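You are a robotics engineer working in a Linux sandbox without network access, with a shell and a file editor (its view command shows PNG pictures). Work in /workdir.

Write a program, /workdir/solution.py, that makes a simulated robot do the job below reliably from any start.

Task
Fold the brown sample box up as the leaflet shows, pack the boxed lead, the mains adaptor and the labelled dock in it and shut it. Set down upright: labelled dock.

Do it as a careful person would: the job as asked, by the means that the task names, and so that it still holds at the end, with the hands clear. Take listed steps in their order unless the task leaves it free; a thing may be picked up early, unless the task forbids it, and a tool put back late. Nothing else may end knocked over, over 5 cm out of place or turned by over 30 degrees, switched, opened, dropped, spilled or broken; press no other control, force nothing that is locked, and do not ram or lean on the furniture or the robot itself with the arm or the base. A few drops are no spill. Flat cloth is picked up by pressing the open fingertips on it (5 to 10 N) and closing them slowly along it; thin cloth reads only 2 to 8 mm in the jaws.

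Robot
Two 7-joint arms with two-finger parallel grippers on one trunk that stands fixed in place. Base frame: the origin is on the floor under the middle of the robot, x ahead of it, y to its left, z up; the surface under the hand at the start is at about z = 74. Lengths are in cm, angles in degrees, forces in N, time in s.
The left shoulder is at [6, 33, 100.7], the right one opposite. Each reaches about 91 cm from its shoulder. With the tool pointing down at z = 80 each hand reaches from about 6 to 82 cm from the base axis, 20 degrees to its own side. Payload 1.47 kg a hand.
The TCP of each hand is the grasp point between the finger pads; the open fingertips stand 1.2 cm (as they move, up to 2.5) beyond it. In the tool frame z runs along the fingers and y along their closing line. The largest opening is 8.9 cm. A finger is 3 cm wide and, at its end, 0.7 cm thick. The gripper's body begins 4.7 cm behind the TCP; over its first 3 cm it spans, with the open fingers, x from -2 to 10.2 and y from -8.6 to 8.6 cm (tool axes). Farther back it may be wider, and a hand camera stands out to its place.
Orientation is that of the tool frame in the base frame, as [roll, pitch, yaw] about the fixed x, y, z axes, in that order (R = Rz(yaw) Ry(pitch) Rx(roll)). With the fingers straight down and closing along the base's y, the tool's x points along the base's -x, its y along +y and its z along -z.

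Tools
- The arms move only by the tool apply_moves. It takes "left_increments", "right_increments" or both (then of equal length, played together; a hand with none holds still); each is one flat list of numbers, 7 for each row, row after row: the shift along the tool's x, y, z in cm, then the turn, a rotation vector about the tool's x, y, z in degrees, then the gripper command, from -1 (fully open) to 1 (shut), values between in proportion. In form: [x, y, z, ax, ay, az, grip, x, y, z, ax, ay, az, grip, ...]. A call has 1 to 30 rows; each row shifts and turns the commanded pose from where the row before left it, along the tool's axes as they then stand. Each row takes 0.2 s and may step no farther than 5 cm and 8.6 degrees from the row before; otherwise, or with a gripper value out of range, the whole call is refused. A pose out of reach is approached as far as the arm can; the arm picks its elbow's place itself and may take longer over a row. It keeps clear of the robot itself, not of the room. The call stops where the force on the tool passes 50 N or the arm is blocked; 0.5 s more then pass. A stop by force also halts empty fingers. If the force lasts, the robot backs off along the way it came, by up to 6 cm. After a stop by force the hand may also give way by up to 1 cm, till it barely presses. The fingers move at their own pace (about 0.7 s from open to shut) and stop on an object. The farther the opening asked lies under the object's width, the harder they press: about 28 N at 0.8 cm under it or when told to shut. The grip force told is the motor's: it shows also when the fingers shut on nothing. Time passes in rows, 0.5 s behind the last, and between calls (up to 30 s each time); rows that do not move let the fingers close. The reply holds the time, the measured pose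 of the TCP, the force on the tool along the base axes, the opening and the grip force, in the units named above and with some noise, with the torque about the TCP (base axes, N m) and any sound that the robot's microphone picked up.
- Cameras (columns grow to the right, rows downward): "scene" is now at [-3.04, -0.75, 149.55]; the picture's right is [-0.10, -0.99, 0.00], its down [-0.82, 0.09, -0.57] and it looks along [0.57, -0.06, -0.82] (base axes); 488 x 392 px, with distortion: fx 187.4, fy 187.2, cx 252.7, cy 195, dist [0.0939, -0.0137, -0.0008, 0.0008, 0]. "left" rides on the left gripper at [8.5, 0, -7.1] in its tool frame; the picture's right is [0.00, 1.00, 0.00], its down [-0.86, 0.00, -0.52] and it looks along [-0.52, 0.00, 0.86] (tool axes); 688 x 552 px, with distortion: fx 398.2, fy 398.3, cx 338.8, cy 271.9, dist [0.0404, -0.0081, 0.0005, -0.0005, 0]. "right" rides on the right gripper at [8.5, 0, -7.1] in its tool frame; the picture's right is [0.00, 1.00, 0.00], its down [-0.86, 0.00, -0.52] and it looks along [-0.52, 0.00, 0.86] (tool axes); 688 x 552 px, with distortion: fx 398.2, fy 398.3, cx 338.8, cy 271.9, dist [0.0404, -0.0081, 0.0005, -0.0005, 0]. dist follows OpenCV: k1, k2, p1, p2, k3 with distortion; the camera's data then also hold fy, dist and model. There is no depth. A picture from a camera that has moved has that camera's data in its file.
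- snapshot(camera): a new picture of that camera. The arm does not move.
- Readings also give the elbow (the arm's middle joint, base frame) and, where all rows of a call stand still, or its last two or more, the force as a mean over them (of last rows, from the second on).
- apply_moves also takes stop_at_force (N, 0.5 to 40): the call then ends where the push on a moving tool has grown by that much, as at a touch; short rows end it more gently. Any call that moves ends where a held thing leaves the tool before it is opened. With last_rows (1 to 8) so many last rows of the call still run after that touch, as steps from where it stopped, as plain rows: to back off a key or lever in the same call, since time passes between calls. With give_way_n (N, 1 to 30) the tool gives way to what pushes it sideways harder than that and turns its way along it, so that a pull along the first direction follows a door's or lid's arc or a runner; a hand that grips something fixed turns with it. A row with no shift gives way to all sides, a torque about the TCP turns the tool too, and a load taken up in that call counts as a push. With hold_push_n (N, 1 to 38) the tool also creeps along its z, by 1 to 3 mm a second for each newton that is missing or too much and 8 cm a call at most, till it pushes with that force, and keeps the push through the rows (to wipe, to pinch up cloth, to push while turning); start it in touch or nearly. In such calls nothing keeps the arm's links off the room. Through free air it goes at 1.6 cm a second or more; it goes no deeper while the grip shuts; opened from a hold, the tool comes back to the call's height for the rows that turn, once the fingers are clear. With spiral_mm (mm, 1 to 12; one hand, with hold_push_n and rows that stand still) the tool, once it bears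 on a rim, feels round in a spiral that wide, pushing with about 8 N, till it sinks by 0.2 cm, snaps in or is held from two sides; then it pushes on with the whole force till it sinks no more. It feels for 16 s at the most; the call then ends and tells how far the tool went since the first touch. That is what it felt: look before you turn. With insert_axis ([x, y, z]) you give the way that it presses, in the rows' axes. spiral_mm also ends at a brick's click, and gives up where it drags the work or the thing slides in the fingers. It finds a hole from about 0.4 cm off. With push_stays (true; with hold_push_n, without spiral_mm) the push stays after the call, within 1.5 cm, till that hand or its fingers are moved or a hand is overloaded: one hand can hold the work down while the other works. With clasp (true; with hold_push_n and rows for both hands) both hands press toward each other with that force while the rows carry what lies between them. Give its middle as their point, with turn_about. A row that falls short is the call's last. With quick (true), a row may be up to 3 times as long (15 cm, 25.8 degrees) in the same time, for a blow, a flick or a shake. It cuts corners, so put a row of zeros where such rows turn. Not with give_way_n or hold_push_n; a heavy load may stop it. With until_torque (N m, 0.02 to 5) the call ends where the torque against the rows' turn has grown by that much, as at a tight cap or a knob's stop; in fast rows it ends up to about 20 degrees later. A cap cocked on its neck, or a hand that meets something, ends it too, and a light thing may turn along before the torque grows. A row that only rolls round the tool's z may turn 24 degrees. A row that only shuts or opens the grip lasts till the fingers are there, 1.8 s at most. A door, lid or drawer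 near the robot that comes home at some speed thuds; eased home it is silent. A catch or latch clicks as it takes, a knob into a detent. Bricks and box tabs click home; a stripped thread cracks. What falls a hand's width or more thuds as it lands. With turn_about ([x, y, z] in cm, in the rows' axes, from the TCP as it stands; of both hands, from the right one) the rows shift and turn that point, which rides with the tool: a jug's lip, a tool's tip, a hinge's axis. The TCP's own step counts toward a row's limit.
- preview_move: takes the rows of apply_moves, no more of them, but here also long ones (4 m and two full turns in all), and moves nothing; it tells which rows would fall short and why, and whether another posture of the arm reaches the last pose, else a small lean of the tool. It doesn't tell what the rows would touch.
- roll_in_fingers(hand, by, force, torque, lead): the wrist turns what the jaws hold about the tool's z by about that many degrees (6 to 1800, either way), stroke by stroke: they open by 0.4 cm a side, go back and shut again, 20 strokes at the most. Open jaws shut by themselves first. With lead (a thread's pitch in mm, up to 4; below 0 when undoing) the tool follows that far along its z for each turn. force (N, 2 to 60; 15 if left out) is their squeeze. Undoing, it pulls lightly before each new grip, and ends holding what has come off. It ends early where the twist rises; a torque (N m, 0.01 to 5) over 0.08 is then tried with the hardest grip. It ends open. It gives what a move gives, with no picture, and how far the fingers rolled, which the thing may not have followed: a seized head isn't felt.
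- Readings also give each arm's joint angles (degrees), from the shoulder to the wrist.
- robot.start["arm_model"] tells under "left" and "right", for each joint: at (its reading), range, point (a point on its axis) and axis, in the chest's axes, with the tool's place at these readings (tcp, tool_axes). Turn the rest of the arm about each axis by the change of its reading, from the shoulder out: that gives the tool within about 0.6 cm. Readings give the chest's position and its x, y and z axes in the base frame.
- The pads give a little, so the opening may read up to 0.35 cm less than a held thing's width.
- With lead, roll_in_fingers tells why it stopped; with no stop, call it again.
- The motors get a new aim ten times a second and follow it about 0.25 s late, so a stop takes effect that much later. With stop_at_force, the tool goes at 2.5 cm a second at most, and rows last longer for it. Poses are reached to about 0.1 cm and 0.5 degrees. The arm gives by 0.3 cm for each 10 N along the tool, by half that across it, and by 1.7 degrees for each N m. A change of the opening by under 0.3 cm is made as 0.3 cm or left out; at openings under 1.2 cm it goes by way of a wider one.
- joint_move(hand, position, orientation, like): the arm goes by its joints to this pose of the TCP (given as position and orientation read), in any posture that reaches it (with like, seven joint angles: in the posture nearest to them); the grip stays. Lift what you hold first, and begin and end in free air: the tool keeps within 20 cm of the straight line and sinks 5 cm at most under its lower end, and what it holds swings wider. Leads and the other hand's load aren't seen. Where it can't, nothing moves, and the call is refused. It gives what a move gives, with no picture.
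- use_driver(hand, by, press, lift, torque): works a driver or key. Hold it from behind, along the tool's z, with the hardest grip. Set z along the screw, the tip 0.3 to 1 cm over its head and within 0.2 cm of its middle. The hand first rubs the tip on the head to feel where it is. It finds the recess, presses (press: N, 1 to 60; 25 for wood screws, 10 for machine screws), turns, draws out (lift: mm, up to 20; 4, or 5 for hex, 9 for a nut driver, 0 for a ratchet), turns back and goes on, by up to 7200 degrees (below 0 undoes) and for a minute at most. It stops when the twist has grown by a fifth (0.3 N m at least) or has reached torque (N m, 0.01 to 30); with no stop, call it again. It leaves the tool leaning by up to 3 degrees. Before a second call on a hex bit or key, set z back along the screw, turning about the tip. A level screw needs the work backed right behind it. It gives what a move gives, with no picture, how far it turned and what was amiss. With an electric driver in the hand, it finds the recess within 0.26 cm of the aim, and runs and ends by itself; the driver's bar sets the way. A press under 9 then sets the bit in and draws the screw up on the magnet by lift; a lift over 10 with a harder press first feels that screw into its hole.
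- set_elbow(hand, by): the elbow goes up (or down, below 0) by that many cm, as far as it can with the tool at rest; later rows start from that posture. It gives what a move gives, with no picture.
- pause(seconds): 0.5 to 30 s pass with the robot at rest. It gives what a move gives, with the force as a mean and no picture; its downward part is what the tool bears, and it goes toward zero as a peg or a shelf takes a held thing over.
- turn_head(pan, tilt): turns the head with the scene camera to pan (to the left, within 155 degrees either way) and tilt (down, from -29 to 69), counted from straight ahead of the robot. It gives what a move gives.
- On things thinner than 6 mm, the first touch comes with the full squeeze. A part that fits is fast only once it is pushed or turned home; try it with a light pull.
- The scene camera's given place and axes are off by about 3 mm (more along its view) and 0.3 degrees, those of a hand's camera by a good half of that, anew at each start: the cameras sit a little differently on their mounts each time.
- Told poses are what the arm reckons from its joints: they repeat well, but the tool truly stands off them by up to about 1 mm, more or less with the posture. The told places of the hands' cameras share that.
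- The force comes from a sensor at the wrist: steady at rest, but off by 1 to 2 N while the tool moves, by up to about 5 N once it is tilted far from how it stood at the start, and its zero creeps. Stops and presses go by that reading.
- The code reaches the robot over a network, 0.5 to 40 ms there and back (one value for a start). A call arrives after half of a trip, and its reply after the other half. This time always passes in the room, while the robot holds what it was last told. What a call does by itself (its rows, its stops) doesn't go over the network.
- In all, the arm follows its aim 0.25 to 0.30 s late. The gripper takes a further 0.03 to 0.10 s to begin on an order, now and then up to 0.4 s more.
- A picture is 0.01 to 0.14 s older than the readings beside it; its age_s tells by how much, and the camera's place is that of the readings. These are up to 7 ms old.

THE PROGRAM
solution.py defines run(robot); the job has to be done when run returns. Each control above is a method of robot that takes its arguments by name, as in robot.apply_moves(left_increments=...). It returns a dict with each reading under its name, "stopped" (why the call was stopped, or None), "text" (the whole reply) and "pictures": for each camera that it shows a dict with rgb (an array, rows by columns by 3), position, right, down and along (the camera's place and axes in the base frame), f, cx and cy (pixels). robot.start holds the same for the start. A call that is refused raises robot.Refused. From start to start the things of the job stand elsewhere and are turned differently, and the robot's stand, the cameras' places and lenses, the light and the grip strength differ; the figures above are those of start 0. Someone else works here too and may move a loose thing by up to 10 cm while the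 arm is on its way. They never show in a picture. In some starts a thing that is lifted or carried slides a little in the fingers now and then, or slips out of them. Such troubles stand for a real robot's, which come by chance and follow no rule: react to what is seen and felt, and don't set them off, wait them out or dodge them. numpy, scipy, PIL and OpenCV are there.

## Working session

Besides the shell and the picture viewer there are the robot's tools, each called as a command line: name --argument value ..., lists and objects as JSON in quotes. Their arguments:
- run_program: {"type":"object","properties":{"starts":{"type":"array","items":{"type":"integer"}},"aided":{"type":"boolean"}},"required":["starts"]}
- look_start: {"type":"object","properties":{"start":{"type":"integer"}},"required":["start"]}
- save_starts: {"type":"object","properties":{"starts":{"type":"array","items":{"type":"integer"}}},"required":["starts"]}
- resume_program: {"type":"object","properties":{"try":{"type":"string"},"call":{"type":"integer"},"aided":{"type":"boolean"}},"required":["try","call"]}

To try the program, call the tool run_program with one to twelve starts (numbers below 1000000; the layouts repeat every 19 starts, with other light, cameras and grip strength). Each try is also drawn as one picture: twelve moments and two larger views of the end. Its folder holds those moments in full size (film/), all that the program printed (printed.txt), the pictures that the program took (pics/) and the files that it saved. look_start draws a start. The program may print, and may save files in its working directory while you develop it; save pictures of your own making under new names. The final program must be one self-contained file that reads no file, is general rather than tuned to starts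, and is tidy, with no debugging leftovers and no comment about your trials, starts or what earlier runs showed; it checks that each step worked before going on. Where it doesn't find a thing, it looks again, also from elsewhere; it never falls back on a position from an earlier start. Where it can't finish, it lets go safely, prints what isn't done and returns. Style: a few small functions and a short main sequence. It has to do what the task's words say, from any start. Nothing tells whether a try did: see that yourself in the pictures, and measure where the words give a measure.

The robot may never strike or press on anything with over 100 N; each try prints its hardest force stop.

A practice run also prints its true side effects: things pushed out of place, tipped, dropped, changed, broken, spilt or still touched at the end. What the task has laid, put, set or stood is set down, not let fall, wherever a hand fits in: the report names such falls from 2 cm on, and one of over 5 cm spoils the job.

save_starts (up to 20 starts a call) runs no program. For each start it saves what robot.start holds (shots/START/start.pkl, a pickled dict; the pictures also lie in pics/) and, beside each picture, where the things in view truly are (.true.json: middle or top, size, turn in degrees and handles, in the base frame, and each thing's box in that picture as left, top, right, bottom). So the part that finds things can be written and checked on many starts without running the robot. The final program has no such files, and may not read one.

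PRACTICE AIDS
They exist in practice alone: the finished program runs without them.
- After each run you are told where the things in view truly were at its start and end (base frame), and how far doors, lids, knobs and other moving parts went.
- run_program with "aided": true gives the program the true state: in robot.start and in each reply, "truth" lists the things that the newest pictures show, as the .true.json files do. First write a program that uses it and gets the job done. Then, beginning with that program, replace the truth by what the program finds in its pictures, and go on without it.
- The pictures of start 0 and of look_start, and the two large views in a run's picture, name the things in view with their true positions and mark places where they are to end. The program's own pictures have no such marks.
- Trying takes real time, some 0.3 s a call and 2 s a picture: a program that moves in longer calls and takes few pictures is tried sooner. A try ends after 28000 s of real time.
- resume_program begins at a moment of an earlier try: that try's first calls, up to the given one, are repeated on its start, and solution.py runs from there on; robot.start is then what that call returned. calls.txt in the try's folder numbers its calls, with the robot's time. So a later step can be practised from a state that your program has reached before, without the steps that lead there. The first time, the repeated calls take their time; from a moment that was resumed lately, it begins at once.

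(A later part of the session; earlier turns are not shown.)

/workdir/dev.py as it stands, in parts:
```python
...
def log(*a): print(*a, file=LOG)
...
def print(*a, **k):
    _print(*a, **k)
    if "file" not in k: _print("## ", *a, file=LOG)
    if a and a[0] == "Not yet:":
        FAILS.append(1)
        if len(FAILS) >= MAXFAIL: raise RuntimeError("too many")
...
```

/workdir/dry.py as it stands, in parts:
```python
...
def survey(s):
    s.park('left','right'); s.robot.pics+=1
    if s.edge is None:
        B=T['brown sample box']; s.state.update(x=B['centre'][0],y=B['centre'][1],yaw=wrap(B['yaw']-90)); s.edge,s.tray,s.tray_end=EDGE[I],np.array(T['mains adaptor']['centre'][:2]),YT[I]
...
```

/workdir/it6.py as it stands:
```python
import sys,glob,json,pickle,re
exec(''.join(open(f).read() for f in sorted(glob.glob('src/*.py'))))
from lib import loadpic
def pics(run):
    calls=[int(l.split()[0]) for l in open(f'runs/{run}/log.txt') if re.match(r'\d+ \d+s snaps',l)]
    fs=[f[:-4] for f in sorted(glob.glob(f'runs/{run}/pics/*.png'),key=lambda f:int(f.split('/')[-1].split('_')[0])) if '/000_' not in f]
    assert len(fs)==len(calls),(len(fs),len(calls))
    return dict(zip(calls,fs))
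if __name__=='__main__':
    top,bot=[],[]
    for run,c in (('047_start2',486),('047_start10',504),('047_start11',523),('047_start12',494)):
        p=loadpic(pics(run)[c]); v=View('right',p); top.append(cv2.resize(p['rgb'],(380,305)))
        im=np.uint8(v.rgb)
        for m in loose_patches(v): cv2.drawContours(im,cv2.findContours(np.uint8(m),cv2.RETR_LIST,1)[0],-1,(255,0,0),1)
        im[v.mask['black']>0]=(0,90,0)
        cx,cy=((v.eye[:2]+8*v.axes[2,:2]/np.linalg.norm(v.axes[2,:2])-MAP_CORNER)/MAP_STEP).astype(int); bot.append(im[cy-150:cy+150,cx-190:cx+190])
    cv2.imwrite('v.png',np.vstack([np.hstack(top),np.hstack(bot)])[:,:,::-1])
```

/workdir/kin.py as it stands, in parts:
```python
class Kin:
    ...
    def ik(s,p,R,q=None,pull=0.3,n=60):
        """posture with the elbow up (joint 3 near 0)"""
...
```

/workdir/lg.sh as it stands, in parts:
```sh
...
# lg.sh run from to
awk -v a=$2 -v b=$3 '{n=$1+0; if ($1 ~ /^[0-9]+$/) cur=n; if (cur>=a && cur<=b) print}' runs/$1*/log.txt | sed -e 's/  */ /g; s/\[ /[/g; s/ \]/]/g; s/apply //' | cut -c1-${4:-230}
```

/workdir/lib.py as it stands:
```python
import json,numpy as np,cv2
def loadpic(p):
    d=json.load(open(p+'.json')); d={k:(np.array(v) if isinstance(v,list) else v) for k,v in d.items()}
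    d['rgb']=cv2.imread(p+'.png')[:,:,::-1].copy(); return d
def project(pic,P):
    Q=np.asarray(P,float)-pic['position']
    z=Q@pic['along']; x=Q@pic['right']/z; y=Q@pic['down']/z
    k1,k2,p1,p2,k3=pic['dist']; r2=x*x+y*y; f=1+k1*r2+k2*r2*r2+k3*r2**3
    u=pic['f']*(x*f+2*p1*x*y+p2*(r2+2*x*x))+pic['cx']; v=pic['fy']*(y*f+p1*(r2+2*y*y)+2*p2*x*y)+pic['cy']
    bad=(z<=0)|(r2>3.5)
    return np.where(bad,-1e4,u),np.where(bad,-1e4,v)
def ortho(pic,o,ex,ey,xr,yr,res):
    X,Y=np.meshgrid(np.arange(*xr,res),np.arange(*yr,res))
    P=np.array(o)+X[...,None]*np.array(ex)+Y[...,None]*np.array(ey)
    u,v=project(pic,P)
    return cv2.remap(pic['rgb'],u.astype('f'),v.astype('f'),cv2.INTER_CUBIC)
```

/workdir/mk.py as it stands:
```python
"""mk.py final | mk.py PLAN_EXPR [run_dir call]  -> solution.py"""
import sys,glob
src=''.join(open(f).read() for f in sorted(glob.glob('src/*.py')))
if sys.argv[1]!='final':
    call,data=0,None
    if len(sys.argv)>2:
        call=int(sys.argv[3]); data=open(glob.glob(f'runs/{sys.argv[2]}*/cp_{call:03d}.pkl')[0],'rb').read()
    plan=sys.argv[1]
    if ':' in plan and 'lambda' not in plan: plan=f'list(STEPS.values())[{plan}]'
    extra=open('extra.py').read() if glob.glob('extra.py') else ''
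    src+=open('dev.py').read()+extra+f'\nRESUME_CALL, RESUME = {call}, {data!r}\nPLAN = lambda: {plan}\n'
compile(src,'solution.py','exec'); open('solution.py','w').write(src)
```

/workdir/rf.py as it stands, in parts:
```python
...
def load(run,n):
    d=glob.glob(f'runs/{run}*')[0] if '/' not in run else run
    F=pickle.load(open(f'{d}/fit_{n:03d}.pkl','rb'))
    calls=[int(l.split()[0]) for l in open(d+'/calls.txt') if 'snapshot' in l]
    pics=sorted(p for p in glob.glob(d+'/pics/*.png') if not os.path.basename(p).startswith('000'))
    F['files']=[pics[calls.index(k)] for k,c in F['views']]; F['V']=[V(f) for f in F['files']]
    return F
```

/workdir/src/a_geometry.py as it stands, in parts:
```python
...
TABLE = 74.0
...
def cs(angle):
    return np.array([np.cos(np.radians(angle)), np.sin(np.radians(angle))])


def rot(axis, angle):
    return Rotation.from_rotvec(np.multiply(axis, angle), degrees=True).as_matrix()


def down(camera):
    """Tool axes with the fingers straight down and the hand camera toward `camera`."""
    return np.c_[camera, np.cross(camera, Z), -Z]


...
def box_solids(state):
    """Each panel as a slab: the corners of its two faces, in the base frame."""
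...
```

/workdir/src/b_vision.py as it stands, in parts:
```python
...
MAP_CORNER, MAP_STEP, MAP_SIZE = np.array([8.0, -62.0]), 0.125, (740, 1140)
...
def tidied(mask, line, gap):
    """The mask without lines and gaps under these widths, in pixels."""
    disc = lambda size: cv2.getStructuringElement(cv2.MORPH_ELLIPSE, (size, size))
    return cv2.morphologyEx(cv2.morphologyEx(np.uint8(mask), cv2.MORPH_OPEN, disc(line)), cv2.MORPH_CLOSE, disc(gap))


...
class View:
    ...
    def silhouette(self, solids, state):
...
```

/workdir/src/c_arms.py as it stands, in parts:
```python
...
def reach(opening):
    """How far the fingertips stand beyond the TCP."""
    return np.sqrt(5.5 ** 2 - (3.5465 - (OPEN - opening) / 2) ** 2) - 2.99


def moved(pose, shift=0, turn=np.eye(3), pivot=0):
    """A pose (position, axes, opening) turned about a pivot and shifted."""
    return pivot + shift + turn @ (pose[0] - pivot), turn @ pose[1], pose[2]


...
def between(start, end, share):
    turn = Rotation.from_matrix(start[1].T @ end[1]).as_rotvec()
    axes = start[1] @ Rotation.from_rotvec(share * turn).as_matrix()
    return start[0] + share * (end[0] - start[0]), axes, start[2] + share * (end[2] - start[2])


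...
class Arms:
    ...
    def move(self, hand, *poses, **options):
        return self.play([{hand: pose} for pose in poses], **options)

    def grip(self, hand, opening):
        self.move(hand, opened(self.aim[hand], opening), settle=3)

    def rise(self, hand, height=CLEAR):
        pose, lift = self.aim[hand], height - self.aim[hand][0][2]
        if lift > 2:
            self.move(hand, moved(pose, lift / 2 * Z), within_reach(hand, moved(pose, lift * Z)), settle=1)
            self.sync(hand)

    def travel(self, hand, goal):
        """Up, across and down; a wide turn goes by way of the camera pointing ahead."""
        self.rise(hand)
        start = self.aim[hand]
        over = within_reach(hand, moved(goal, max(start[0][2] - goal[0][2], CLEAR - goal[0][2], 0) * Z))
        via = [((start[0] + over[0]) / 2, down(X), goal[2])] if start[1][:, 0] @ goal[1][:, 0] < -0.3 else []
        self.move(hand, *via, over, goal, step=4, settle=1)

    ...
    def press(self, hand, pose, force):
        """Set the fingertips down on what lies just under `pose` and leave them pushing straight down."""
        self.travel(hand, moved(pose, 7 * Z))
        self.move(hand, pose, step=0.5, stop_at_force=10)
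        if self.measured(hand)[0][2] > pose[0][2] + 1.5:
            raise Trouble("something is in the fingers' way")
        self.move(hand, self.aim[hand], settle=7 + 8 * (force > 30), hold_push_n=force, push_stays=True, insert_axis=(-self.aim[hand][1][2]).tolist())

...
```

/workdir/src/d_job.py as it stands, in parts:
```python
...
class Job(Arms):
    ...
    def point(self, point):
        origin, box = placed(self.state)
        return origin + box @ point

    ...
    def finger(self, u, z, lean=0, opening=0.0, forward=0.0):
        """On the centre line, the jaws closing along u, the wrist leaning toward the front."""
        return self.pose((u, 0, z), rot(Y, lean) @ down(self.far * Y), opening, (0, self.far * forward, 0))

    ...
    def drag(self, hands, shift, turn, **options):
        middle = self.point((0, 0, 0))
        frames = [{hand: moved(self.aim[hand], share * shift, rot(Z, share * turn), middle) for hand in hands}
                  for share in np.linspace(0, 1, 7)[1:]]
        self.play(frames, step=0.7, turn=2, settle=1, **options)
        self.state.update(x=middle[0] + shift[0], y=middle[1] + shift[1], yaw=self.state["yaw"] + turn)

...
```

View /workdir/v.png

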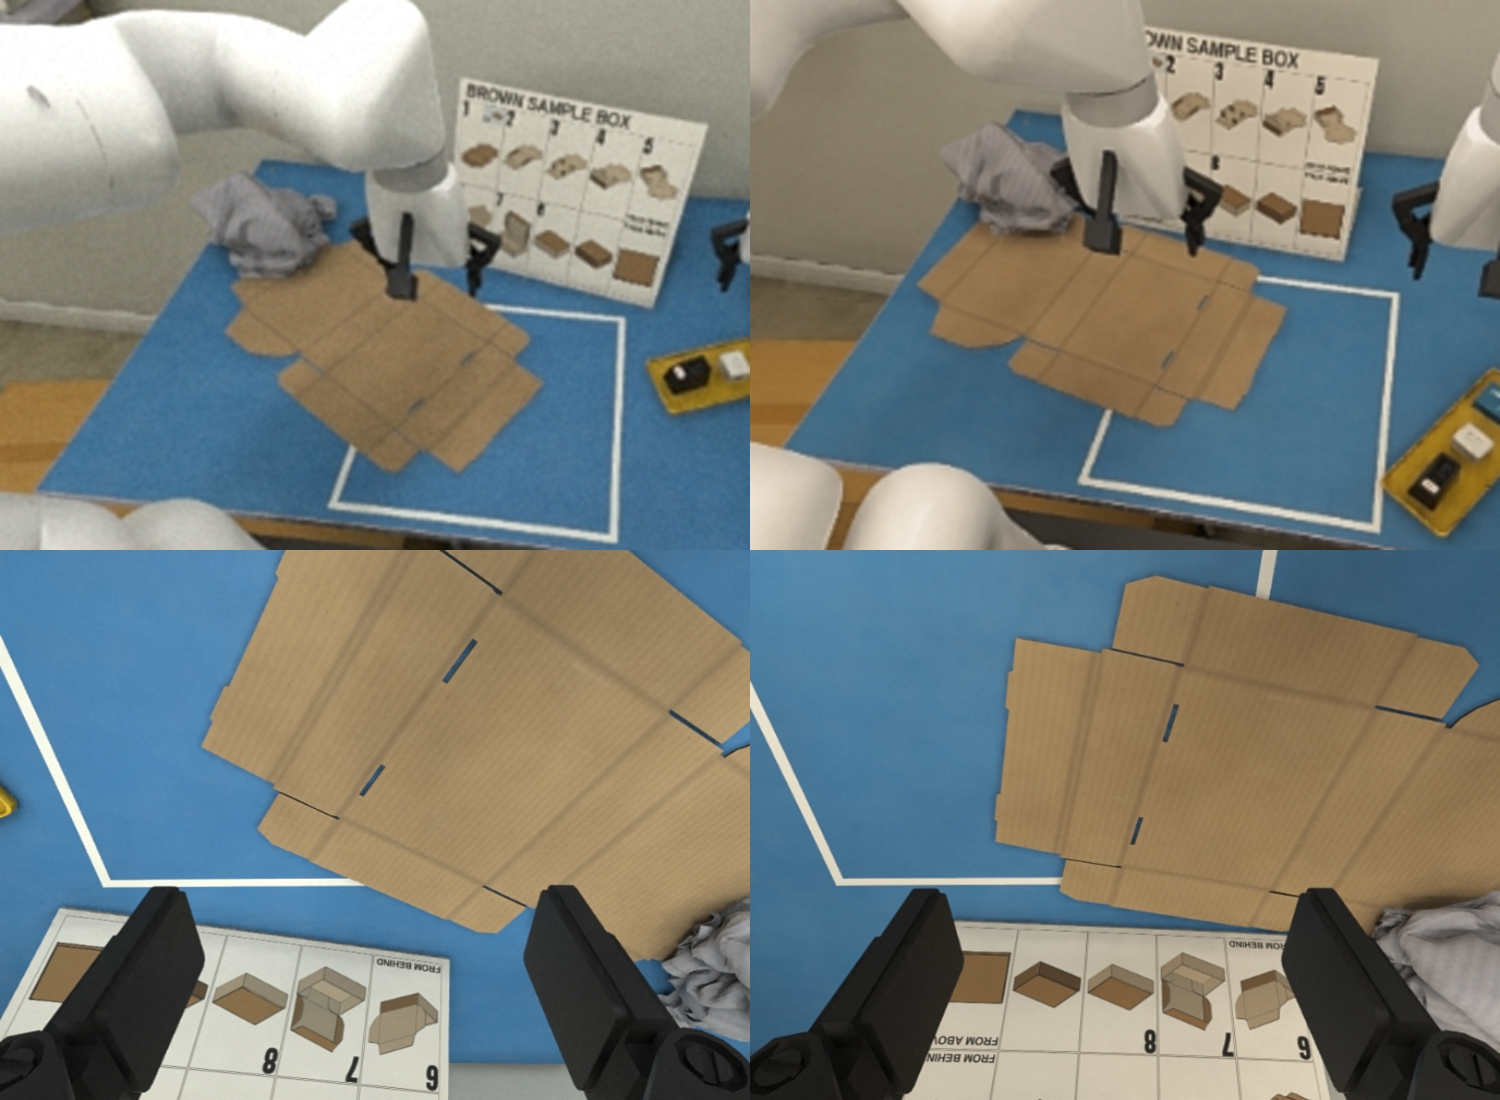

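```bash
cd /workdir
cat > extra.py <<'E'

def shirt_test(job):
    n = int(os.getcwd().split("start")[-1]); variant = n // 19 % 3
    job.survey()
    view = job.view("scene"); state = job.state
    card = view.silhouette(box_solids(state), state)
    covered = tidied(card * (view.mask["cool"] > view.mask["mat"]), 19, 1)
    covered[:, :int((40 - MAP_CORNER[0]) / MAP_STEP)] = 0
    pts = np.argwhere(covered)[:, ::-1] * MAP_STEP + MAP_CORNER
    mid = pts.mean(0); grip = job.point((12, 0, 0))[:2]
    d = (grip - mid) / np.linalg.norm(grip - mid)
    front = mid + d * ((pts - mid) @ d).max()
    corners = np.vstack([s.reshape(-1, 3) for s in box_solids(state)])[:, :2]
    need = ((front - corners) @ d).max() + 2
    log("covered", len(pts) * MAP_STEP ** 2, mid, "d", d, "front", front, "need", need, "width", np.ptp(pts @ (d[1], -d[0])))
    D = np.r_[d, 0]
    if variant == 0:
        job.grip("left", 7)
        rake = (np.array([*(front + 2.5 * d), TABLE + 0.5 + reach(7)]), down(D), 7)
        job.travel("left", moved(rake, 4 * Z))
    job.press("right", job.finger(12, 0.8, 6), 25)
    if variant == 0:
        job.move("left", rake, step=0.5, stop_at_force=4)
    if variant == 1:
        job.grip("left", 7)
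        pin = (np.array([*(mid + 1 * d), TABLE + 1 + reach(7)]), rot(np.cross(Z, D), 15) @ down(-D), 7)
        job.travel("left", moved(pin, 7 * Z))
        job.move("left", pin, step=0.5, stop_at_force=3)
    job.drag(["right"], need * D, 0, hold_push_n=25)
    log("shirt", job.robot.T.get("grey t-shirt"))
    job.view("left")
    if variant < 2: job.rise("left")
    job.view("scene")
    log("shirt", job.robot.T.get("grey t-shirt"))
E
python3 mk.py '[shirt_test]'; sed -n 1,60p dry.py
```

```text
"""kinematic dry run of the real program on all layouts: reach + code errors"""
import sys,glob,json,pickle
exec(''.join(open(f).read() for f in sorted(glob.glob('src/*.py'))))
Rot=Rotation
def unit(v): v=np.array(v,float); return v/np.linalg.norm(v)
exec(open('kin.py').read())
np.set_printoptions(precision=1,suppress=True,linewidth=200)
EDGE=dict(zip(range(19),[30,25,25,30,20,20,19,30,20,19,40,40,24,20,30,30,29,25,20]))
YT=dict(zip(range(19),[-18,-17,-22,-27,-19,-16,-12,-13,-22,-8,-16,-17,-16,-15,-11,-13,-14,-24,-15]))
class Fake:
    class Refused(Exception): pass
    def __init__(s,i):
        s.start=pickle.load(open(f'shots/{i}/start.pkl','rb')); s.K={h:Kin(s.start,h) for h in PARK}; s.t=0; s.bad={}; s.calls=0; s.pics=0
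        s.q={h:np.radians(s.start[h+'_joint angles']) for h in PARK}; s.w={h:OPEN for h in PARK}
        s.P={h:(np.array(s.start[h+'_position']),Rot.from_euler('xyz',s.start[h+'_orientation'],degrees=True).as_matrix()) for h in PARK}
    def reply(s,dt=0):
        s.t+=dt; s.calls+=1; r={'stopped':None,'text':''}
        for h in PARK: r.update({h+'_position':s.P[h][0],h+'_orientation':Rot.from_matrix(s.P[h][1]).as_euler('xyz',degrees=True),h+'_force':[0,0,0],h+'_opening':max(s.w[h],0.9 if s.w[h]>0.2 else 0),h+'_finger_force':20})
        return r
    def note(s,h,e):
        if e>0.3:
            f=sys._getframe(); n=[]
            while f: n.append(f"{f.f_code.co_name}"); f=f.f_back
            k=h[0]+':'+'<'.join(x for x in n[3:] if x not in('play','move','insist','action','run','<module>','<lambda>'))
            if e>s.bad.get(k,(0,))[0]: s.bad[k]=(round(e,1),s.P[h][0].round(0),np.degrees(s.q[h]).round(0))
    def apply_moves(s,**k):
        for h in PARK:
            if h+'_increments' not in k: continue
            rows=np.reshape(k[h+'_increments'],(-1,7)); assert len(rows)<=30
            for j,r in enumerate(rows):
                assert np.linalg.norm(r[:3])<=5 and np.linalg.norm(r[3:6])<=8.6,r
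                p,R=s.P[h]; s.P[h]=(p+R@r[:3],R@Rot.from_rotvec(r[3:6],degrees=True).as_matrix()); s.w[h]=(1-r[6])*OPEN/2
                if j%4==3 or j==len(rows)-1:
                    s.q[h],e=s.K[h].ik(*s.P[h],s.q[h],pull=0.05,n=12); s.note(h,e)
        return s.reply(0.2*len(rows)+0.5)
    def joint_move(s,hand,position,orientation,like):
        s.P[hand]=(np.array(position,float),Rot.from_euler('xyz',orientation,degrees=True).as_matrix()); s.q[hand],e=s.K[hand].ik(*s.P[hand],np.radians(like))
        if VERB: print(hand,np.degrees(s.q[hand]),e)
        return s.reply(3)
    def pause(s,seconds): return s.reply(seconds)
    def turn_head(s,**k): return s.reply(0.5)
VERB=0; PINCH,DWELL=0.7,0
def view(s,c): s.robot.pics+=1
Job.view=view
def fits(s,*v,free=()): return True
Job.fits=fits
def survey(s):
    s.park('left','right'); s.robot.pics+=1
    if s.edge is None:
        B=T['brown sample box']; s.state.update(x=B['centre'][0],y=B['centre'][1],yaw=wrap(B['yaw']-90)); s.edge,s.tray,s.tray_end=EDGE[I],np.array(T['mains adaptor']['centre'][:2]),YT[I]
Job.survey=survey
def after(obj,name,fn):
    f=getattr(obj,name) if obj else globals()[name]
    def g(*a,**k): r=f(*a,**k); fn(*a); return r
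    g.__code__=g.__code__.replace(co_name='<lambda>')
    setattr(obj,name,g) if obj else globals().__setitem__(name,g)
after(Panel,'fold',lambda p,top:p.job.state.update({k:(58 if k=='flap' else 90) for k in list(p.job.shapes[0])[:1]}))
def bumped(j,h,*p):
    if j.shapes and len(j.shapes[0])==1 and list(j.shapes[0])[0][0]=='ear' and abs(p[-1][2]-2)<.01: j.state.update(j.shapes[0])
after(Panel,'sweep',lambda p,top:top==80 and p.job.state.update(front=52,top=31,inner=55))
```

```bash
cd /workdir; python3 - <<'E'
import sys,glob,pickle
exec(''.join(open(f).read() for f in sorted(glob.glob('src/*.py'))))
Rot=Rotation
def unit(v): v=np.array(v,float); return v/np.linalg.norm(v)
exec(open('kin.py').read())
np.set_printoptions(precision=0,suppress=True)
st=pickle.load(open('shots/6/start.pkl','rb')); K=Kin(st,'left')
print([j['range'] for j in st['arm_model']['left']['joints']] if 'joints' in st['arm_model']['left'] else st['arm_model']['left'].keys())
for ang in (-110,-127,-140):
    q=np.radians([-36,-10,0,119,0,71,-36]); a=(np.array([40,58,102.]),down(X),0); b=(np.array([63,49,77.]),down(np.r_[cs(ang),0]),0)
    for s in np.linspace(0,1,20): q,e=K.ik(*between(a,b,s)[:2],q,pull=0.05,n=12)
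    print(ang,np.degrees(q),e)
E
```

```text
dict_keys(['at', 'range', 'point', 'axis', 'slides', 'tcp', 'tool_axes'])
-110 [ -20.   38.    5.   98.   -4.   45. -123.] 9.599295117225167e-10
-127 [ -20.   38.    5.   98.   -5.   45. -140.] 1.093627786329589e-09
-140 [ -21.   38.    6.   98.   -5.   45. -153.] 1.1994831328746683e-09
```

run_program --starts '[6,25,44,66,28]' --aided true

```text
start 6: the program ran to its end; ended at 34 s after 16 calls; force stops 0; side effects: sample box inner is still touched; picture: runs/056_start6/film.png
truly, at the start (base frame, cm): brown sample box middle [48.8, 29.3, 74.2], turned -31.0 degrees; boxed lead middle [55.9, -33.7, 75.4], turned -156.0 degrees; brown sample box inside top [48.9, 29.4, 74.3], turned -31.0 degrees; mains adaptor middle [52.8, -26.1, 75.7], turned -161.0 degrees; labelled dock middle [49.5, -18.2, 76.8], turned -154.0 degrees; yellow tray middle [52.8, -26.1, 74.6], turned -158.0 degrees; brown sample box front wall middle [42.7, 19.2, 74.2], turned to 0.0 degrees (shut 90.0, open 0.0); brown sample box wall top middle [40.8, 16.2, 74.2], turned to -0.0 degrees (shut 90.0, open 0.0); brown sample box inner wall middle [39.1, 13.3, 74.2], turned to -0.0 degrees (shut 90.0, open 0.0); brown sample box left front ear middle [30.8, 27.1, 74.2], turned to 0.0 degrees (shut 90.0, open 0.0); brown sample box right front ear middle [55.2, 12.2, 74.2], turned to 0.0 degrees (shut 90.0, open 0.0); brown sample box left side middle [36.6, 36.7, 74.2], turned to 0.0 degrees (shut 90.0, open 0.0); brown sample box right side middle [61.0, 21.8, 74.2], turned to -0.0 degrees (shut 90.0, open 0.0); brown sample box back wall middle [55.0, 39.4, 74.2], turned to 0.6 degrees (shut 90.0, open 0.0);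 polishing cloth middle [74.4, -37.8, 76.2], its own corners [[74.2, -35.4, 74.3], [64.8, -38.6, 74.1], [76.6, -34.5, 79.1], [85.9, -39.0, 74.1]], 19% lying open; brown sample box left back ear middle [42.5, 46.3, 74.2], turned to 0.0 degrees (shut 90.0, open 0.0)
truly, at the end (base frame, cm): brown sample box middle [48.5, 28.7, 74.2], turned -32.0 degrees; boxed lead middle [55.9, -33.7, 75.4], turned -156.0 degrees; brown sample box inside top [48.6, 28.9, 74.3], turned -32.0 degrees; mains adaptor middle [52.8, -26.1, 75.7], turned -161.0 degrees; labelled dock middle [49.5, -18.2, 76.8], turned -154.0 degrees; brown sample box wall top middle [40.5, 15.7, 74.1], turned to -0.4 degrees (shut 90.0, open 0.0); brown sample box inner wall middle [38.7, 12.8, 74.1], turned to 0.4 degrees (shut 90.0, open 0.0); brown sample box front wall middle [42.3, 18.7, 74.2], turned to 0.0 degrees (shut 90.0, open 0.0); brown sample box left front ear middle [30.4, 26.6, 74.2], turned to 0.1 degrees (shut 90.0, open 0.0); grey t-shirt middle [72.6, 61.5, 78.3], its own corners (two of the hem, then the upper outer ends) [[73.5, 51.5, 74.3], [70.9, 62.7, 74.2], [85.5, 53.8, 75.2], [67.1, 55.5, 74.1]], the middle of its top edge [75.9, 72.6, 74.4], 12% lying open; brown sample box lid flap middle [66.3, 57.6, 74.6], turned to -2.4 degrees (shut 90.0, open 0.0); brown sample box lid middle [60.6, 48.4, 74.4], turned to 0.7 degrees (shut 90.0, open 0.0); brown sample box right lid wing middle [72.0, 41.8, 74.4], turned to -0.0 degrees (shut 90.0, open 0.0); brown sample box left side middle [36.3, 36.2, 74.2], turned to 0.0 degrees (shut 90.0, open 0.0); brown sample box right side middle [60.7, 21.2, 74.2], turned to 0.0 degrees (shut 90.0, open 0.0); brown sample box left lid wing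 middle [49.7, 55.6, 74.4], turned to -0.0 degrees (shut 90.0, open 0.0)
truly, parts that move: brown sample box front wall turns from 90 (shut) to 0 (open) degrees: 0 at the start, 0 to 0 on the way, 0 at the end; brown sample box wall top turns from 90 (shut) to 0 (open) degrees: -0 at the start, -0.4 to 0.1 on the way, -0.4 at the end; brown sample box inner wall turns from 90 (shut) to 0 (open) degrees: -0 at the start, -0 to 0.4 on the way, 0.4 at the end; brown sample box left front ear turns from 90 (shut) to 0 (open) degrees: 0 at the start, 0 to 0.1 on the way, 0.1 at the end; brown sample box right front ear turns from 90 (shut) to 0 (open) degrees: 0 at the start, 0 to 0.1 on the way, 0.1 at the end; brown sample box left side turns from 90 (shut) to 0 (open) degrees: 0 at the start, 0 to 0 on the way, 0 at the end; brown sample box right side turns from 90 (shut) to 0 (open) degrees: -0 at the start, -0 to -0 on the way, 0 at the end; brown sample box back wall turns from 90 (shut) to 0 (open) degrees: 0.6 at the start, 0.4 to 0.6 on the way, 0.5 at the end
DONE
t=34 calls=16 (44.5,23.1,-121.5) err(-4.0,-5.6,0.5) tilt 0/0 fl=0/-2

start 25: the program ran to its end; ended at 31 s after 16 calls; force stops 0; side effects: sample box front is still touched; picture: runs/056_start25/film.png
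truly, at the start (base frame, cm): brown sample box middle [48.8, 29.2, 74.2], turned -31.0 degrees; boxed lead middle [55.9, -33.7, 75.4], turned -156.0 degrees; brown sample box inside top [48.9, 29.4, 74.3], turned -31.0 degrees; mains adaptor middle [52.8, -26.1, 75.7], turned -161.0 degrees; labelled dock middle [49.5, -18.3, 76.8], turned -154.0 degrees; yellow tray middle [52.8, -26.1, 74.6], turned -158.0 degrees; brown sample box wall top middle [40.8, 16.2, 74.2], turned to -0.0 degrees (shut 90.0, open 0.0); brown sample box front wall middle [42.7, 19.2, 74.2], turned to 0.0 degrees (shut 90.0, open 0.0); brown sample box inner wall middle [39.1, 13.3, 74.2], turned to -0.0 degrees (shut 90.0, open 0.0); brown sample box right front ear middle [55.2, 12.2, 74.2], turned to 0.0 degrees (shut 90.0, open 0.0); brown sample box left front ear middle [30.8, 27.1, 74.2], turned to 0.0 degrees (shut 90.0, open 0.0); brown sample box right side middle [61.1, 21.8, 74.2], turned to -0.0 degrees (shut 90.0, open 0.0); brown sample box left side middle [36.6, 36.7, 74.2], turned to 0.0 degrees (shut 90.0, open 0.0); polishing cloth middle [74.4, -37.8, 76.2], its own corners [[74.2, -35.5, 74.3], [64.8, -38.6, 74.1], [76.6, -34.5, 79.1], [85.9, -39.0, 74.1]], 19% lying open; brown sample box back wall middle [55.0, 39.3, 74.2], turned to 0.6 degrees (shut 90.0, open 0.0); brown sample box right back ear middle [66.9, 31.4, 74.2], turned to 0.0 degrees (shut 90.0, open 0.0)
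truly, at the end (base frame, cm): brown sample box middle [46.1, 25.6, 74.2], turned -31.0 degrees; boxed lead middle [55.9, -33.7, 75.4], turned -156.0 degrees; brown sample box inside top [46.2, 25.7, 74.3], turned -31.0 degrees; mains adaptor middle [52.8, -26.1, 75.7], turned -161.0 degrees; labelled dock middle [49.5, -18.3, 76.8], turned -154.0 degrees; brown sample box wall top middle [38.2, 12.5, 74.1], turned to 0.3 degrees (shut 90.0, open 0.0); brown sample box front wall middle [40.0, 15.5, 74.1], turned to -0.0 degrees (shut 90.0, open 0.0); brown sample box inner wall middle [36.5, 9.5, 74.2], turned to -0.0 degrees (shut 90.0, open 0.0); brown sample box left front ear middle [28.1, 23.3, 74.2], turned to 0.1 degrees (shut 90.0, open 0.0); grey t-shirt middle [71.9, 60.9, 77.7], its own corners (two of the hem, then the upper outer ends) [[71.2, 49.8, 74.2], [70.8, 62.4, 74.2], [85.9, 54.1, 75.3], [64.4, 51.6, 74.1]], the middle of its top edge [75.8, 72.7, 74.3], 14% lying open; brown sample box lid flap middle [63.6, 54.7, 74.6], turned to -2.7 degrees (shut 90.0, open 0.0); brown sample box left side middle [33.9, 33.0, 74.2], turned to 0.0 degrees (shut 90.0, open 0.0); brown sample box right side middle [58.4, 18.2, 74.2], turned to 0.0 degrees (shut 90.0, open 0.0); brown sample box lid middle [58.0, 45.4, 74.4], turned to 0.7 degrees (shut 90.0, open 0.0); brown sample box right lid wing middle [69.5, 39.0, 74.5], turned to -0.0 degrees (shut 90.0, open 0.0); brown sample box back wall middle [52.2, 35.7, 74.2], turned to 0.7 degrees (shut 90.0, open 0.0)
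truly, parts that move: brown sample box wall top turns from 90 (shut) to 0 (open) degrees: -0 at the start, -0 to 0.3 on the way, 0.3 at the end; brown sample box front wall turns from 90 (shut) to 0 (open) degrees: 0 at the start, 0 to 0 on the way, -0 at the end; brown sample box inner wall turns from 90 (shut) to 0 (open) degrees: -0 at the start, -0 to -0 on the way, -0 at the end; brown sample box right front ear turns from 90 (shut) to 0 (open) degrees: 0 at the start, 0 to 0.1 on the way, 0.1 at the end; brown sample box left front ear turns from 90 (shut) to 0 (open) degrees: 0 at the start, 0 to 0.1 on the way, 0.1 at the end; brown sample box right side turns from 90 (shut) to 0 (open) degrees: -0 at the start, -0 to -0 on the way, 0 at the end; brown sample box left side turns from 90 (shut) to 0 (open) degrees: 0 at the start, 0 to 0 on the way, 0 at the end; brown sample box back wall turns from 90 (shut) to 0 (open) degrees: 0.6 at the start, 0.6 to 0.7 on the way, 0.7 at the end
DONE
t=31 calls=16 (43.9,22.8,-121.3) err(-2.2,-2.8,-0.3) tilt 0/0 fl=0/-3

start 44: the program ran to its end; ended at 22 s after 12 calls; force stops 0; side effects: sample box front is still touched; picture: runs/056_start44/film.png
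truly, at the start (base frame, cm): brown sample box middle [48.8, 29.3, 74.2], turned -31.0 degrees; boxed lead middle [55.9, -33.7, 75.4], turned -156.0 degrees; brown sample box inside top [48.9, 29.4, 74.3], turned -31.0 degrees; mains adaptor middle [52.8, -26.1, 75.7], turned -161.0 degrees; labelled dock middle [49.5, -18.2, 76.8], turned -154.0 degrees; brown sample box front wall middle [42.7, 19.2, 74.2], turned to 0.0 degrees (shut 90.0, open 0.0); brown sample box wall top middle [40.8, 16.2, 74.2], turned to -0.0 degrees (shut 90.0, open 0.0); brown sample box inner wall middle [39.1, 13.3, 74.2], turned to -0.0 degrees (shut 90.0, open 0.0); yellow tray middle [52.8, -26.1, 74.6], turned -158.0 degrees; brown sample box left front ear middle [30.8, 27.1, 74.2], turned to 0.0 degrees (shut 90.0, open 0.0); brown sample box left side middle [36.6, 36.7, 74.2], turned to 0.0 degrees (shut 90.0, open 0.0); brown sample box right front ear middle [55.2, 12.2, 74.2], turned to 0.0 degrees (shut 90.0, open 0.0); brown sample box right side middle [61.0, 21.8, 74.2], turned to -0.0 degrees (shut 90.0, open 0.0); brown sample box back wall middle [55.0, 39.4, 74.2], turned to 0.6 degrees (shut 90.0, open 0.0); brown sample box left back ear middle [42.5, 46.3, 74.2], turned to 0.0 degrees (shut 90.0, open 0.0); brown sample box right back ear middle [66.9, 31.4, 74.2], turned to 0.0 degrees (shut 90.0, open 0.0)
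truly, at the end (base frame, cm): brown sample box middle [46.3, 25.7, 74.2], turned -32.0 degrees; boxed lead middle [55.9, -33.7, 75.4], turned -156.0 degrees; brown sample box inside top [46.4, 25.8, 74.3], turned -32.0 degrees; mains adaptor middle [52.8, -26.1, 75.7], turned -161.0 degrees; labelled dock middle [49.5, -18.2, 76.8], turned -154.0 degrees; brown sample box front wall middle [40.1, 15.6, 74.1], turned to 0.0 degrees (shut 90.0, open 0.0); brown sample box wall top middle [38.3, 12.6, 74.1], turned to 0.2 degrees (shut 90.0, open 0.0); brown sample box inner wall middle [36.5, 9.7, 74.2], turned to 0.0 degrees (shut 90.0, open 0.0); brown sample box left front ear middle [28.2, 23.5, 74.2], turned to 0.1 degrees (shut 90.0, open 0.0); brown sample box left side middle [34.1, 33.1, 74.2], turned to 0.0 degrees (shut 90.0, open 0.0); brown sample box right side middle [58.5, 18.2, 74.2], turned to 0.0 degrees (shut 90.0, open 0.0); brown sample box back wall middle [52.5, 35.8, 74.2], turned to 0.7 degrees (shut 90.0, open 0.0); brown sample box left back ear middle [40.0, 42.7, 74.2], turned to 0.0 degrees (shut 90.0, open 0.0); brown sample box right back ear middle [64.4, 27.8, 74.2], turned to 0.0 degrees (shut 90.0, open 0.0); brown sample box left lid wing middle [47.4, 52.6, 74.5], turned to -0.0 degrees (shut 90.0, open 0.0); brown sample box lid middle [58.4, 45.4, 74.5], turned to 0.8 degrees (shut 90.0, open 0.0)
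truly, parts that move: brown sample box front wall turns from 90 (shut) to 0 (open) degrees: 0 at the start, 0 to 0 on the way, 0 at the end; brown sample box wall top turns from 90 (shut) to 0 (open) degrees: -0 at the start, -0 to 0.2 on the way, 0.2 at the end; brown sample box inner wall turns from 90 (shut) to 0 (open) degrees: -0 at the start, -0 to -0 on the way, 0 at the end; brown sample box left front ear turns from 90 (shut) to 0 (open) degrees: 0 at the start, 0 to 0.1 on the way, 0.1 at the end; brown sample box left side turns from 90 (shut) to 0 (open) degrees: 0 at the start, 0 to 0 on the way, 0 at the end; brown sample box right front ear turns from 90 (shut) to 0 (open) degrees: 0 at the start, 0 to 0.1 on the way, 0.1 at the end; brown sample box right side turns from 90 (shut) to 0 (open) degrees: -0 at the start, -0 to -0 on the way, 0 at the end; brown sample box back wall turns from 90 (shut) to 0 (open) degrees: 0.6 at the start, 0.6 to 0.7 on the way, 0.7 at the end
DONE
t=22 calls=12 (44.2,24.1,-121.4) err(-2.1,-1.6,0.6) tilt 0/0

start 66: the program ran to its end; ended at 37 s after 16 calls; force stops 0; side effects: blue bench is still touched; picture: runs/056_start66/film.png
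truly, at the start (base frame, cm): brown sample box middle [50.9, 33.8, 74.3], turned -13.0 degrees; boxed lead middle [42.1, -24.3, 75.4], turned -124.0 degrees; brown sample box inside top [50.9, 33.9, 74.4], turned -13.0 degrees; mains adaptor middle [35.5, -19.5, 75.7], turned -129.0 degrees; labelled dock middle [28.6, -14.5, 76.8], turned -122.0 degrees; brown sample box front wall middle [48.3, 22.2, 74.3], turned to 0.1 degrees (shut 90.0, open 0.0); brown sample box wall top middle [47.5, 18.8, 74.3], turned to -0.0 degrees (shut 90.0, open 0.0); yellow tray middle [35.5, -19.5, 74.6], turned -126.0 degrees; brown sample box inner wall middle [46.8, 15.5, 74.3], turned to -0.0 degrees (shut 90.0, open 0.0); brown sample box left front ear middle [34.4, 25.9, 74.2], turned to 0.1 degrees (shut 90.0, open 0.0); brown sample box right front ear middle [62.3, 19.6, 74.4], turned to -0.0 degrees (shut 90.0, open 0.0); brown sample box left side middle [36.9, 36.9, 74.2], turned to 1.1 degrees (shut 90.0, open 0.0); brown sample box right side middle [64.8, 30.6, 74.4], turned to -0.1 degrees (shut 90.0, open 0.0); brown sample box back wall middle [53.5, 45.3, 74.3], turned to 0.8 degrees (shut 90.0, open 0.0); brown sample box left back ear middle [39.4, 47.9, 74.2], turned to 0.8 degrees (shut 90.0, open 0.0); box leaflet middle [79.5, 22.6, 87.3], turned -94.0 degrees
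truly, at the end (base frame, cm): brown sample box middle [50.5, 32.6, 74.2], turned -13.0 degrees; boxed lead middle [42.1, -24.3, 75.4], turned -124.0 degrees; brown sample box inside top [50.5, 32.7, 74.4], turned -13.0 degrees; mains adaptor middle [35.5, -19.5, 75.7], turned -129.0 degrees; labelled dock middle [28.6, -14.5, 76.8], turned -122.0 degrees; brown sample box inner wall middle [46.1, 14.3, 74.2], turned to 0.1 degrees (shut 90.0, open 0.0); brown sample box wall top middle [46.9, 17.7, 74.2], turned to -0.1 degrees (shut 90.0, open 0.0); brown sample box front wall middle [47.7, 21.1, 74.2], turned to 0.3 degrees (shut 90.0, open 0.0); brown sample box left front ear middle [34.0, 24.9, 74.2], turned to 0.3 degrees (shut 90.0, open 0.0); brown sample box right lid wing middle [68.7, 52.4, 74.6], turned to -1.6 degrees (shut 90.0, open 0.0); grey t-shirt middle [73.0, 61.1, 78.4], its own corners (two of the hem, then the upper outer ends) [[73.9, 51.3, 74.2], [70.9, 62.4, 74.2], [85.8, 53.9, 75.4], [66.9, 53.4, 74.3]], the middle of its top edge [75.8, 72.6, 74.4], 12% lying open; brown sample box lid middle [55.9, 55.1, 74.7], turned to 0.6 degrees (shut 90.0, open 0.0); brown sample box right front ear middle [61.8, 18.3, 74.2], turned to 0.5 degrees (shut 90.0, open 0.0); brown sample box right back ear middle [67.0, 40.2, 74.3], turned to -0.0 degrees (shut 90.0, open 0.0); brown sample box lid flap middle [58.4, 65.6, 75.0], turned to -0.4 degrees (shut 90.0, open 0.0); brown sample box back wall middle [53.2, 44.1, 74.3], turned to 1.0 degrees (shut 90.0, open 0.0)
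truly, parts that move: brown sample box front wall turns from 90 (shut) to 0 (open) degrees: 0.1 at the start, 0 to 0.3 on the way, 0.3 at the end; brown sample box wall top turns from 90 (shut) to 0 (open) degrees: -0 at the start, -0.1 to 0.1 on the way, -0.1 at the end; brown sample box inner wall turns from 90 (shut) to 0 (open) degrees: -0 at the start, -0 to 0.1 on the way, 0.1 at the end; brown sample box left front ear turns from 90 (shut) to 0 (open) degrees: 0.1 at the start, 0.1 to 0.3 on the way, 0.3 at the end; brown sample box right front ear turns from 90 (shut) to 0 (open) degrees: -0 at the start, -0 to 0.5 on the way, 0.5 at the end; brown sample box left side turns from 90 (shut) to 0 (open) degrees: 1.1 at the start, 1.1 to 1.1 on the way, 1.1 at the end; brown sample box right side turns from 90 (shut) to 0 (open) degrees: -0.1 at the start, -0.1 to -0.1 on the way, -0.1 at the end; brown sample box back wall turns from 90 (shut) to 0 (open) degrees: 0.8 at the start, 0.8 to 1.3 on the way, 1 at the end
DONE
t=36 calls=16 (43.8,21.3,-102.4) err(-6.7,-11.3,0.6) tilt 0/0 w+=0/-2

start 28: the program ran to its end; ended at 34 s after 16 calls; force stops 0; side effects: staff tee was pushed out of place; sample box front is still touched; sample box roll is still touched; picture: runs/056_start28/film.png
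truly, at the start (base frame, cm): brown sample box middle [50.9, 33.8, 74.3], turned -13.0 degrees; boxed lead middle [42.1, -24.4, 75.4], turned -124.0 degrees; brown sample box inside top [50.9, 33.9, 74.4], turned -13.0 degrees; mains adaptor middle [35.5, -19.5, 75.7], turned -129.0 degrees; labelled dock middle [28.6, -14.6, 76.8], turned -122.0 degrees; brown sample box front wall middle [48.3, 22.2, 74.3], turned to 0.1 degrees (shut 90.0, open 0.0); brown sample box wall top middle [47.5, 18.8, 74.3], turned to -0.0 degrees (shut 90.0, open 0.0); brown sample box left front ear middle [34.5, 25.9, 74.2], turned to 0.1 degrees (shut 90.0, open 0.0); brown sample box left side middle [36.9, 36.9, 74.2], turned to 1.1 degrees (shut 90.0, open 0.0); brown sample box inner wall middle [46.8, 15.5, 74.3], turned to -0.0 degrees (shut 90.0, open 0.0); yellow tray middle [35.5, -19.5, 74.6], turned -126.0 degrees; brown sample box back wall middle [53.5, 45.3, 74.3], turned to 0.8 degrees (shut 90.0, open 0.0); brown sample box right front ear middle [62.4, 19.6, 74.4], turned to -0.0 degrees (shut 90.0, open 0.0); brown sample box right side middle [64.8, 30.6, 74.4], turned to -0.1 degrees (shut 90.0, open 0.0); brown sample box left back ear middle [39.4, 47.9, 74.2], turned to 0.8 degrees (shut 90.0, open 0.0); brown sample box right back ear middle [67.3, 41.6, 74.4], turned to -0.0 degrees (shut 90.0, open 0.0)
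truly, at the end (base frame, cm): brown sample box middle [50.8, 21.7, 74.3], turned -34.0 degrees; boxed lead middle [42.1, -24.4, 75.4], turned -124.0 degrees; brown sample box inside top [50.9, 21.9, 74.4], turned -34.0 degrees; mains adaptor middle [35.5, -19.5, 75.7], turned -129.0 degrees; labelled dock middle [28.6, -14.6, 76.8], turned -122.0 degrees; brown sample box wall top middle [42.3, 9.0, 74.1], turned to 0.3 degrees (shut 90.0, open 0.0); brown sample box front wall middle [44.2, 11.9, 74.1], turned to 0.9 degrees (shut 90.0, open 0.0); brown sample box inner wall middle [40.4, 6.2, 74.2], turned to -0.0 degrees (shut 90.0, open 0.0); brown sample box left front ear middle [32.7, 20.4, 74.2], turned to 1.3 degrees (shut 90.0, open 0.0); grey t-shirt middle [76.7, 53.7, 77.3], its own corners (two of the hem, then the upper outer ends) [[83.2, 38.9, 74.2], [79.8, 51.5, 74.1], [91.6, 56.4, 75.2], [73.4, 35.6, 74.1]], the middle of its top edge [75.8, 66.5, 74.3], 18% lying open; brown sample box left side middle [39.0, 29.7, 74.3], turned to 0.8 degrees (shut 90.0, open 0.0); brown sample box lid flap middle [69.8, 49.9, 75.1], turned to -1.1 degrees (shut 90.0, open 0.0); brown sample box right side middle [62.7, 13.7, 74.3], turned to 0.2 degrees (shut 90.0, open 0.0); brown sample box left lid wing middle [53.1, 48.6, 74.8], turned to -0.0 degrees (shut 90.0, open 0.0); brown sample box lid middle [63.7, 40.9, 74.8], turned to -0.1 degrees (shut 90.0, open 0.0); brown sample box back wall middle [57.4, 31.5, 74.5], turned to 0.7 degrees (shut 90.0, open 0.0)
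truly, parts that move: brown sample box front wall turns from 90 (shut) to 0 (open) degrees: 0.1 at the start, -0 to 0.9 on the way, 0.9 at the end; brown sample box wall top turns from 90 (shut) to 0 (open) degrees: -0 at the start, -0 to 0.3 on the way, 0.3 at the end; brown sample box left front ear turns from 90 (shut) to 0 (open) degrees: 0.1 at the start, 0.1 to 1.3 on the way, 1.3 at the end; brown sample box left side turns from 90 (shut) to 0 (open) degrees: 1.1 at the start, 0.8 to 1.1 on the way, 0.8 at the end; brown sample box inner wall turns from 90 (shut) to 0 (open) degrees: -0 at the start, -0 to -0 on the way, -0 at the end; brown sample box back wall turns from 90 (shut) to 0 (open) degrees: 0.8 at the start, 0.7 to 1 on the way, 0.7 at the end; brown sample box right front ear turns from 90 (shut) to 0 (open) degrees: -0 at the start, -0 to 1.2 on the way, 1.2 at the end; brown sample box right side turns from 90 (shut) to 0 (open) degrees: -0.1 at the start, -0.1 to 0.2 on the way, 0.2 at the end
DONE
t=33 calls=16 (43.2,21.2,-102.6) err(-7.6,-0.5,21.4) tilt 0/1 w+=0/-2
```

```bash
cd /workdir; for s in 6 44 66 28; do echo "--- $s"; grep -v "^shirt\|== CP\|snaps\|/workdir\|turn_\|swing" runs/056_start$s/log.txt | sed -e 's/  */ /g; s/\[ /[/g; s/ \]/]/g; s/apply //; s/ q\[.*e\[[^]]*\]//' | cut -c1-200; done; python3 - <<'E'
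exec(open('it6.py').read().split("if __name__")[0])
rows=[]
for s in (6,66,28):
    P=pics(f'056_start{s}'); k=sorted(P)
    a=cv2.resize(loadpic(P[k[1]])['rgb'][60:220,100:320],(495,360),interpolation=cv2.INTER_CUBIC)
    b=cv2.resize(loadpic(P[k[2]])['rgb'],(450,360))
    c=cv2.resize(loadpic(P[k[3]])['rgb'][60:220,100:320],(495,360),interpolation=cv2.INTER_CUBIC)
    rows.append(np.hstack([a,b,c]))
cv2.imwrite('v.png',np.vstack(rows)[:,:,::-1])
E
```

```text
--- 6
 FIT 158cm 0.1s (48.8,29.2,-121.5) err(-0.0,-0.1,-0.5) tilt 0/0
covered 62.734375 [69.4 57.3] d [-0.6 -0.8] front [67.7 54.7] need 7.47255757585202 width 14.00115440660425
6 10s grip<shirt_test l[40. 58. 102.] F[0.1 -0.1 -0.2] w7.0/0 
7 16s travel<shirt_test l[66.1 52.7 80.3] F[-0.1 0.3 -0.2] w7.0/0 {li=1 fl=-1} 
8 21s travel<press<shirt_test r[42.5 18.8 84.3] F[-0.2 -0.3 0.3] w0.0/23 
9 24s press<shirt_test r[42.5 18.9 77.3] F[0. 0.2 0.4] w0.0/22 
10 26s press<shirt_test r[42.7 19.2 76.7] F[-4.9 -7. 18.1] w0.0/22 
11 29s shirt_test l[66.1 52.7 76.7] F[-0.6 0.1 1.5] w7.0/1 STOP stopped in row 8 (left hand): the force on the tool changed by as much as was asked; the commanded pose now lies on the row's line, as f
12 32s drag<shirt_test r[39.4 14.6 76.7] F[9.4 12.7 27.9] w0.0/21 {box[48.6 28.8 74.2 -32. 0.]} 
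14 34s rise<shirt_test l[66.2 52.8 92.] F[0. 0. -0.1] w7.0/0 {fl=-2} 
## DONE
## t=34 calls=16 (44.5,23.1,-121.5) err(-4.0,-5.6,0.5) tilt 0/0 fl=0/-2
--- 44
 FIT 174cm 0.1s (48.5,30.2,-121.4) err(-0.3,0.9,-0.4) tilt 0/0
covered 61.421875 [69.2 58.2] d [-0.6 -0.8] front [67.4 55.7] need 7.465208317744879 width 13.756090722588961
6 13s travel<press<shirt_test r[42.2 19.7 84.1] F[0.5 -0.1 -0.2] w0.0/22 
7 17s press<shirt_test r[42.3 19.8 77.1] F[0.4 0.1 -0.2] w0.0/23 
8 19s press<shirt_test r[42.4 19.9 76.7] F[-5. -7.6 19.1] w0.0/22 
9 22s drag<shirt_test r[39.1 15.3 76.7] F[8.4 10.9 27.4] w0.0/22 {box[46.3 25.7 74.2 -32. 0.]} 
## DONE
## t=22 calls=12 (44.2,24.1,-121.4) err(-2.1,-1.6,0.6) tilt 0/0
--- 66
 FIT 114cm 0.1s (50.8,34.3,-102.4) err(-0.1,0.5,0.6) tilt 0/1
covered 68.203125 [68.3 59.9] d [-0.5 -0.9] front [65.5 54.8] need 14.738013661108063 width 12.622808184929863
6 10s grip<shirt_test l[40. 58. 102.] F[-0.1 0.2 -0.1] w7.0/0 
7 16s travel<shirt_test l[64.4 52.5 80.4] F[-0.1 0.3 0.] w7.0/0 
8 21s travel<press<shirt_test r[48.1 22.2 84.] F[0.1 -0.3 0.] w0.0/23 
9 24s press<shirt_test r[48.1 22.2 76.9] F[-0.2 -0.1 0.4] w0.0/23 
10 26s press<shirt_test r[48.4 22.5 76.7] F[-5.2 -7.5 18.7] w0.0/21 {ba=1} 
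11 29s shirt_test l[64.4 52.5 76.8] F[0.4 0.1 1.9] w7.0/0 {li=1 w+=-1} STOP stopped in row 8 (left hand): the force on the tool changed by as much as was asked; the commanded pose now lies on the row'
12 34s drag<shirt_test r[42.2 10.9 76.5] F[8.6 14.3 24.2] w0.0/23 {w+=-2 box[50.5 32.6 74.2 -13. 0.]} 
14 36s rise<shirt_test l[64.4 52.5 91.9] F[0.2 0.3 0.3] w7.0/0 {t-shirt[73. 61.1 78.4 0. 0.]} 
## DONE
## t=36 calls=16 (43.8,21.3,-102.4) err(-6.7,-11.3,0.6) tilt 0/0 w+=0/-2
--- 28
 FIT 139cm 0.1s (50.3,34.5,-102.6) err(-0.6,0.7,0.4) tilt 0/1
covered 69.828125 [67.8 60.] d [-0.5 -0.9] front [64.9 54.7] need 15.009189107417274 width 12.742360554025748
6 13s travel<press<shirt_test r[47.6 22.5 84.1] F[0.2 0.3 -0.1] w0.0/23 
7 17s press<shirt_test r[47.6 22.6 77.2] F[-0.2 0.2 -0.2] w0.0/22 
8 19s press<shirt_test r[47.8 22.8 76.6] F[-5.5 -6.6 17.8] w0.0/22 {ba=1} 
9 20s grip<shirt_test l[40. 58. 102.] F[-0.2 0.3 -0.] w7.0/0 
10 24s travel<shirt_test l[67.2 59.1 83.8] F[-0.2 0.3 0.4] w7.0/0 {li=1 w+=-1} 
11 26s shirt_test l[67.1 59.1 80.1] F[0. 0.3 2.2] w7.0/1 {w+=-2 t-shirt[73.1 61.4 77.7 0. 0.]} STOP stopped in row 10 (left hand): the force on the tool changed by as much as was asked; the commanded 
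12 32s drag<shirt_test r[41.6 10.7 76.6] F[6.4 10.2 27.9] w0.0/22 {li=-0 fl=-1 e++=1 e+-=1 box[50.8 21.7 74.3 -34. 1.] t-shirt[76.7 54. 77.3 0. 0.]} 
14 33s rise<shirt_test l[67.3 59.2 91.9] F[-0.4 -0.1 0.] w7.0/0 
## DONE
## t=33 calls=16 (43.2,21.2,-102.6) err(-7.6,-0.5,21.4) tilt 0/1 w+=0/-2
```

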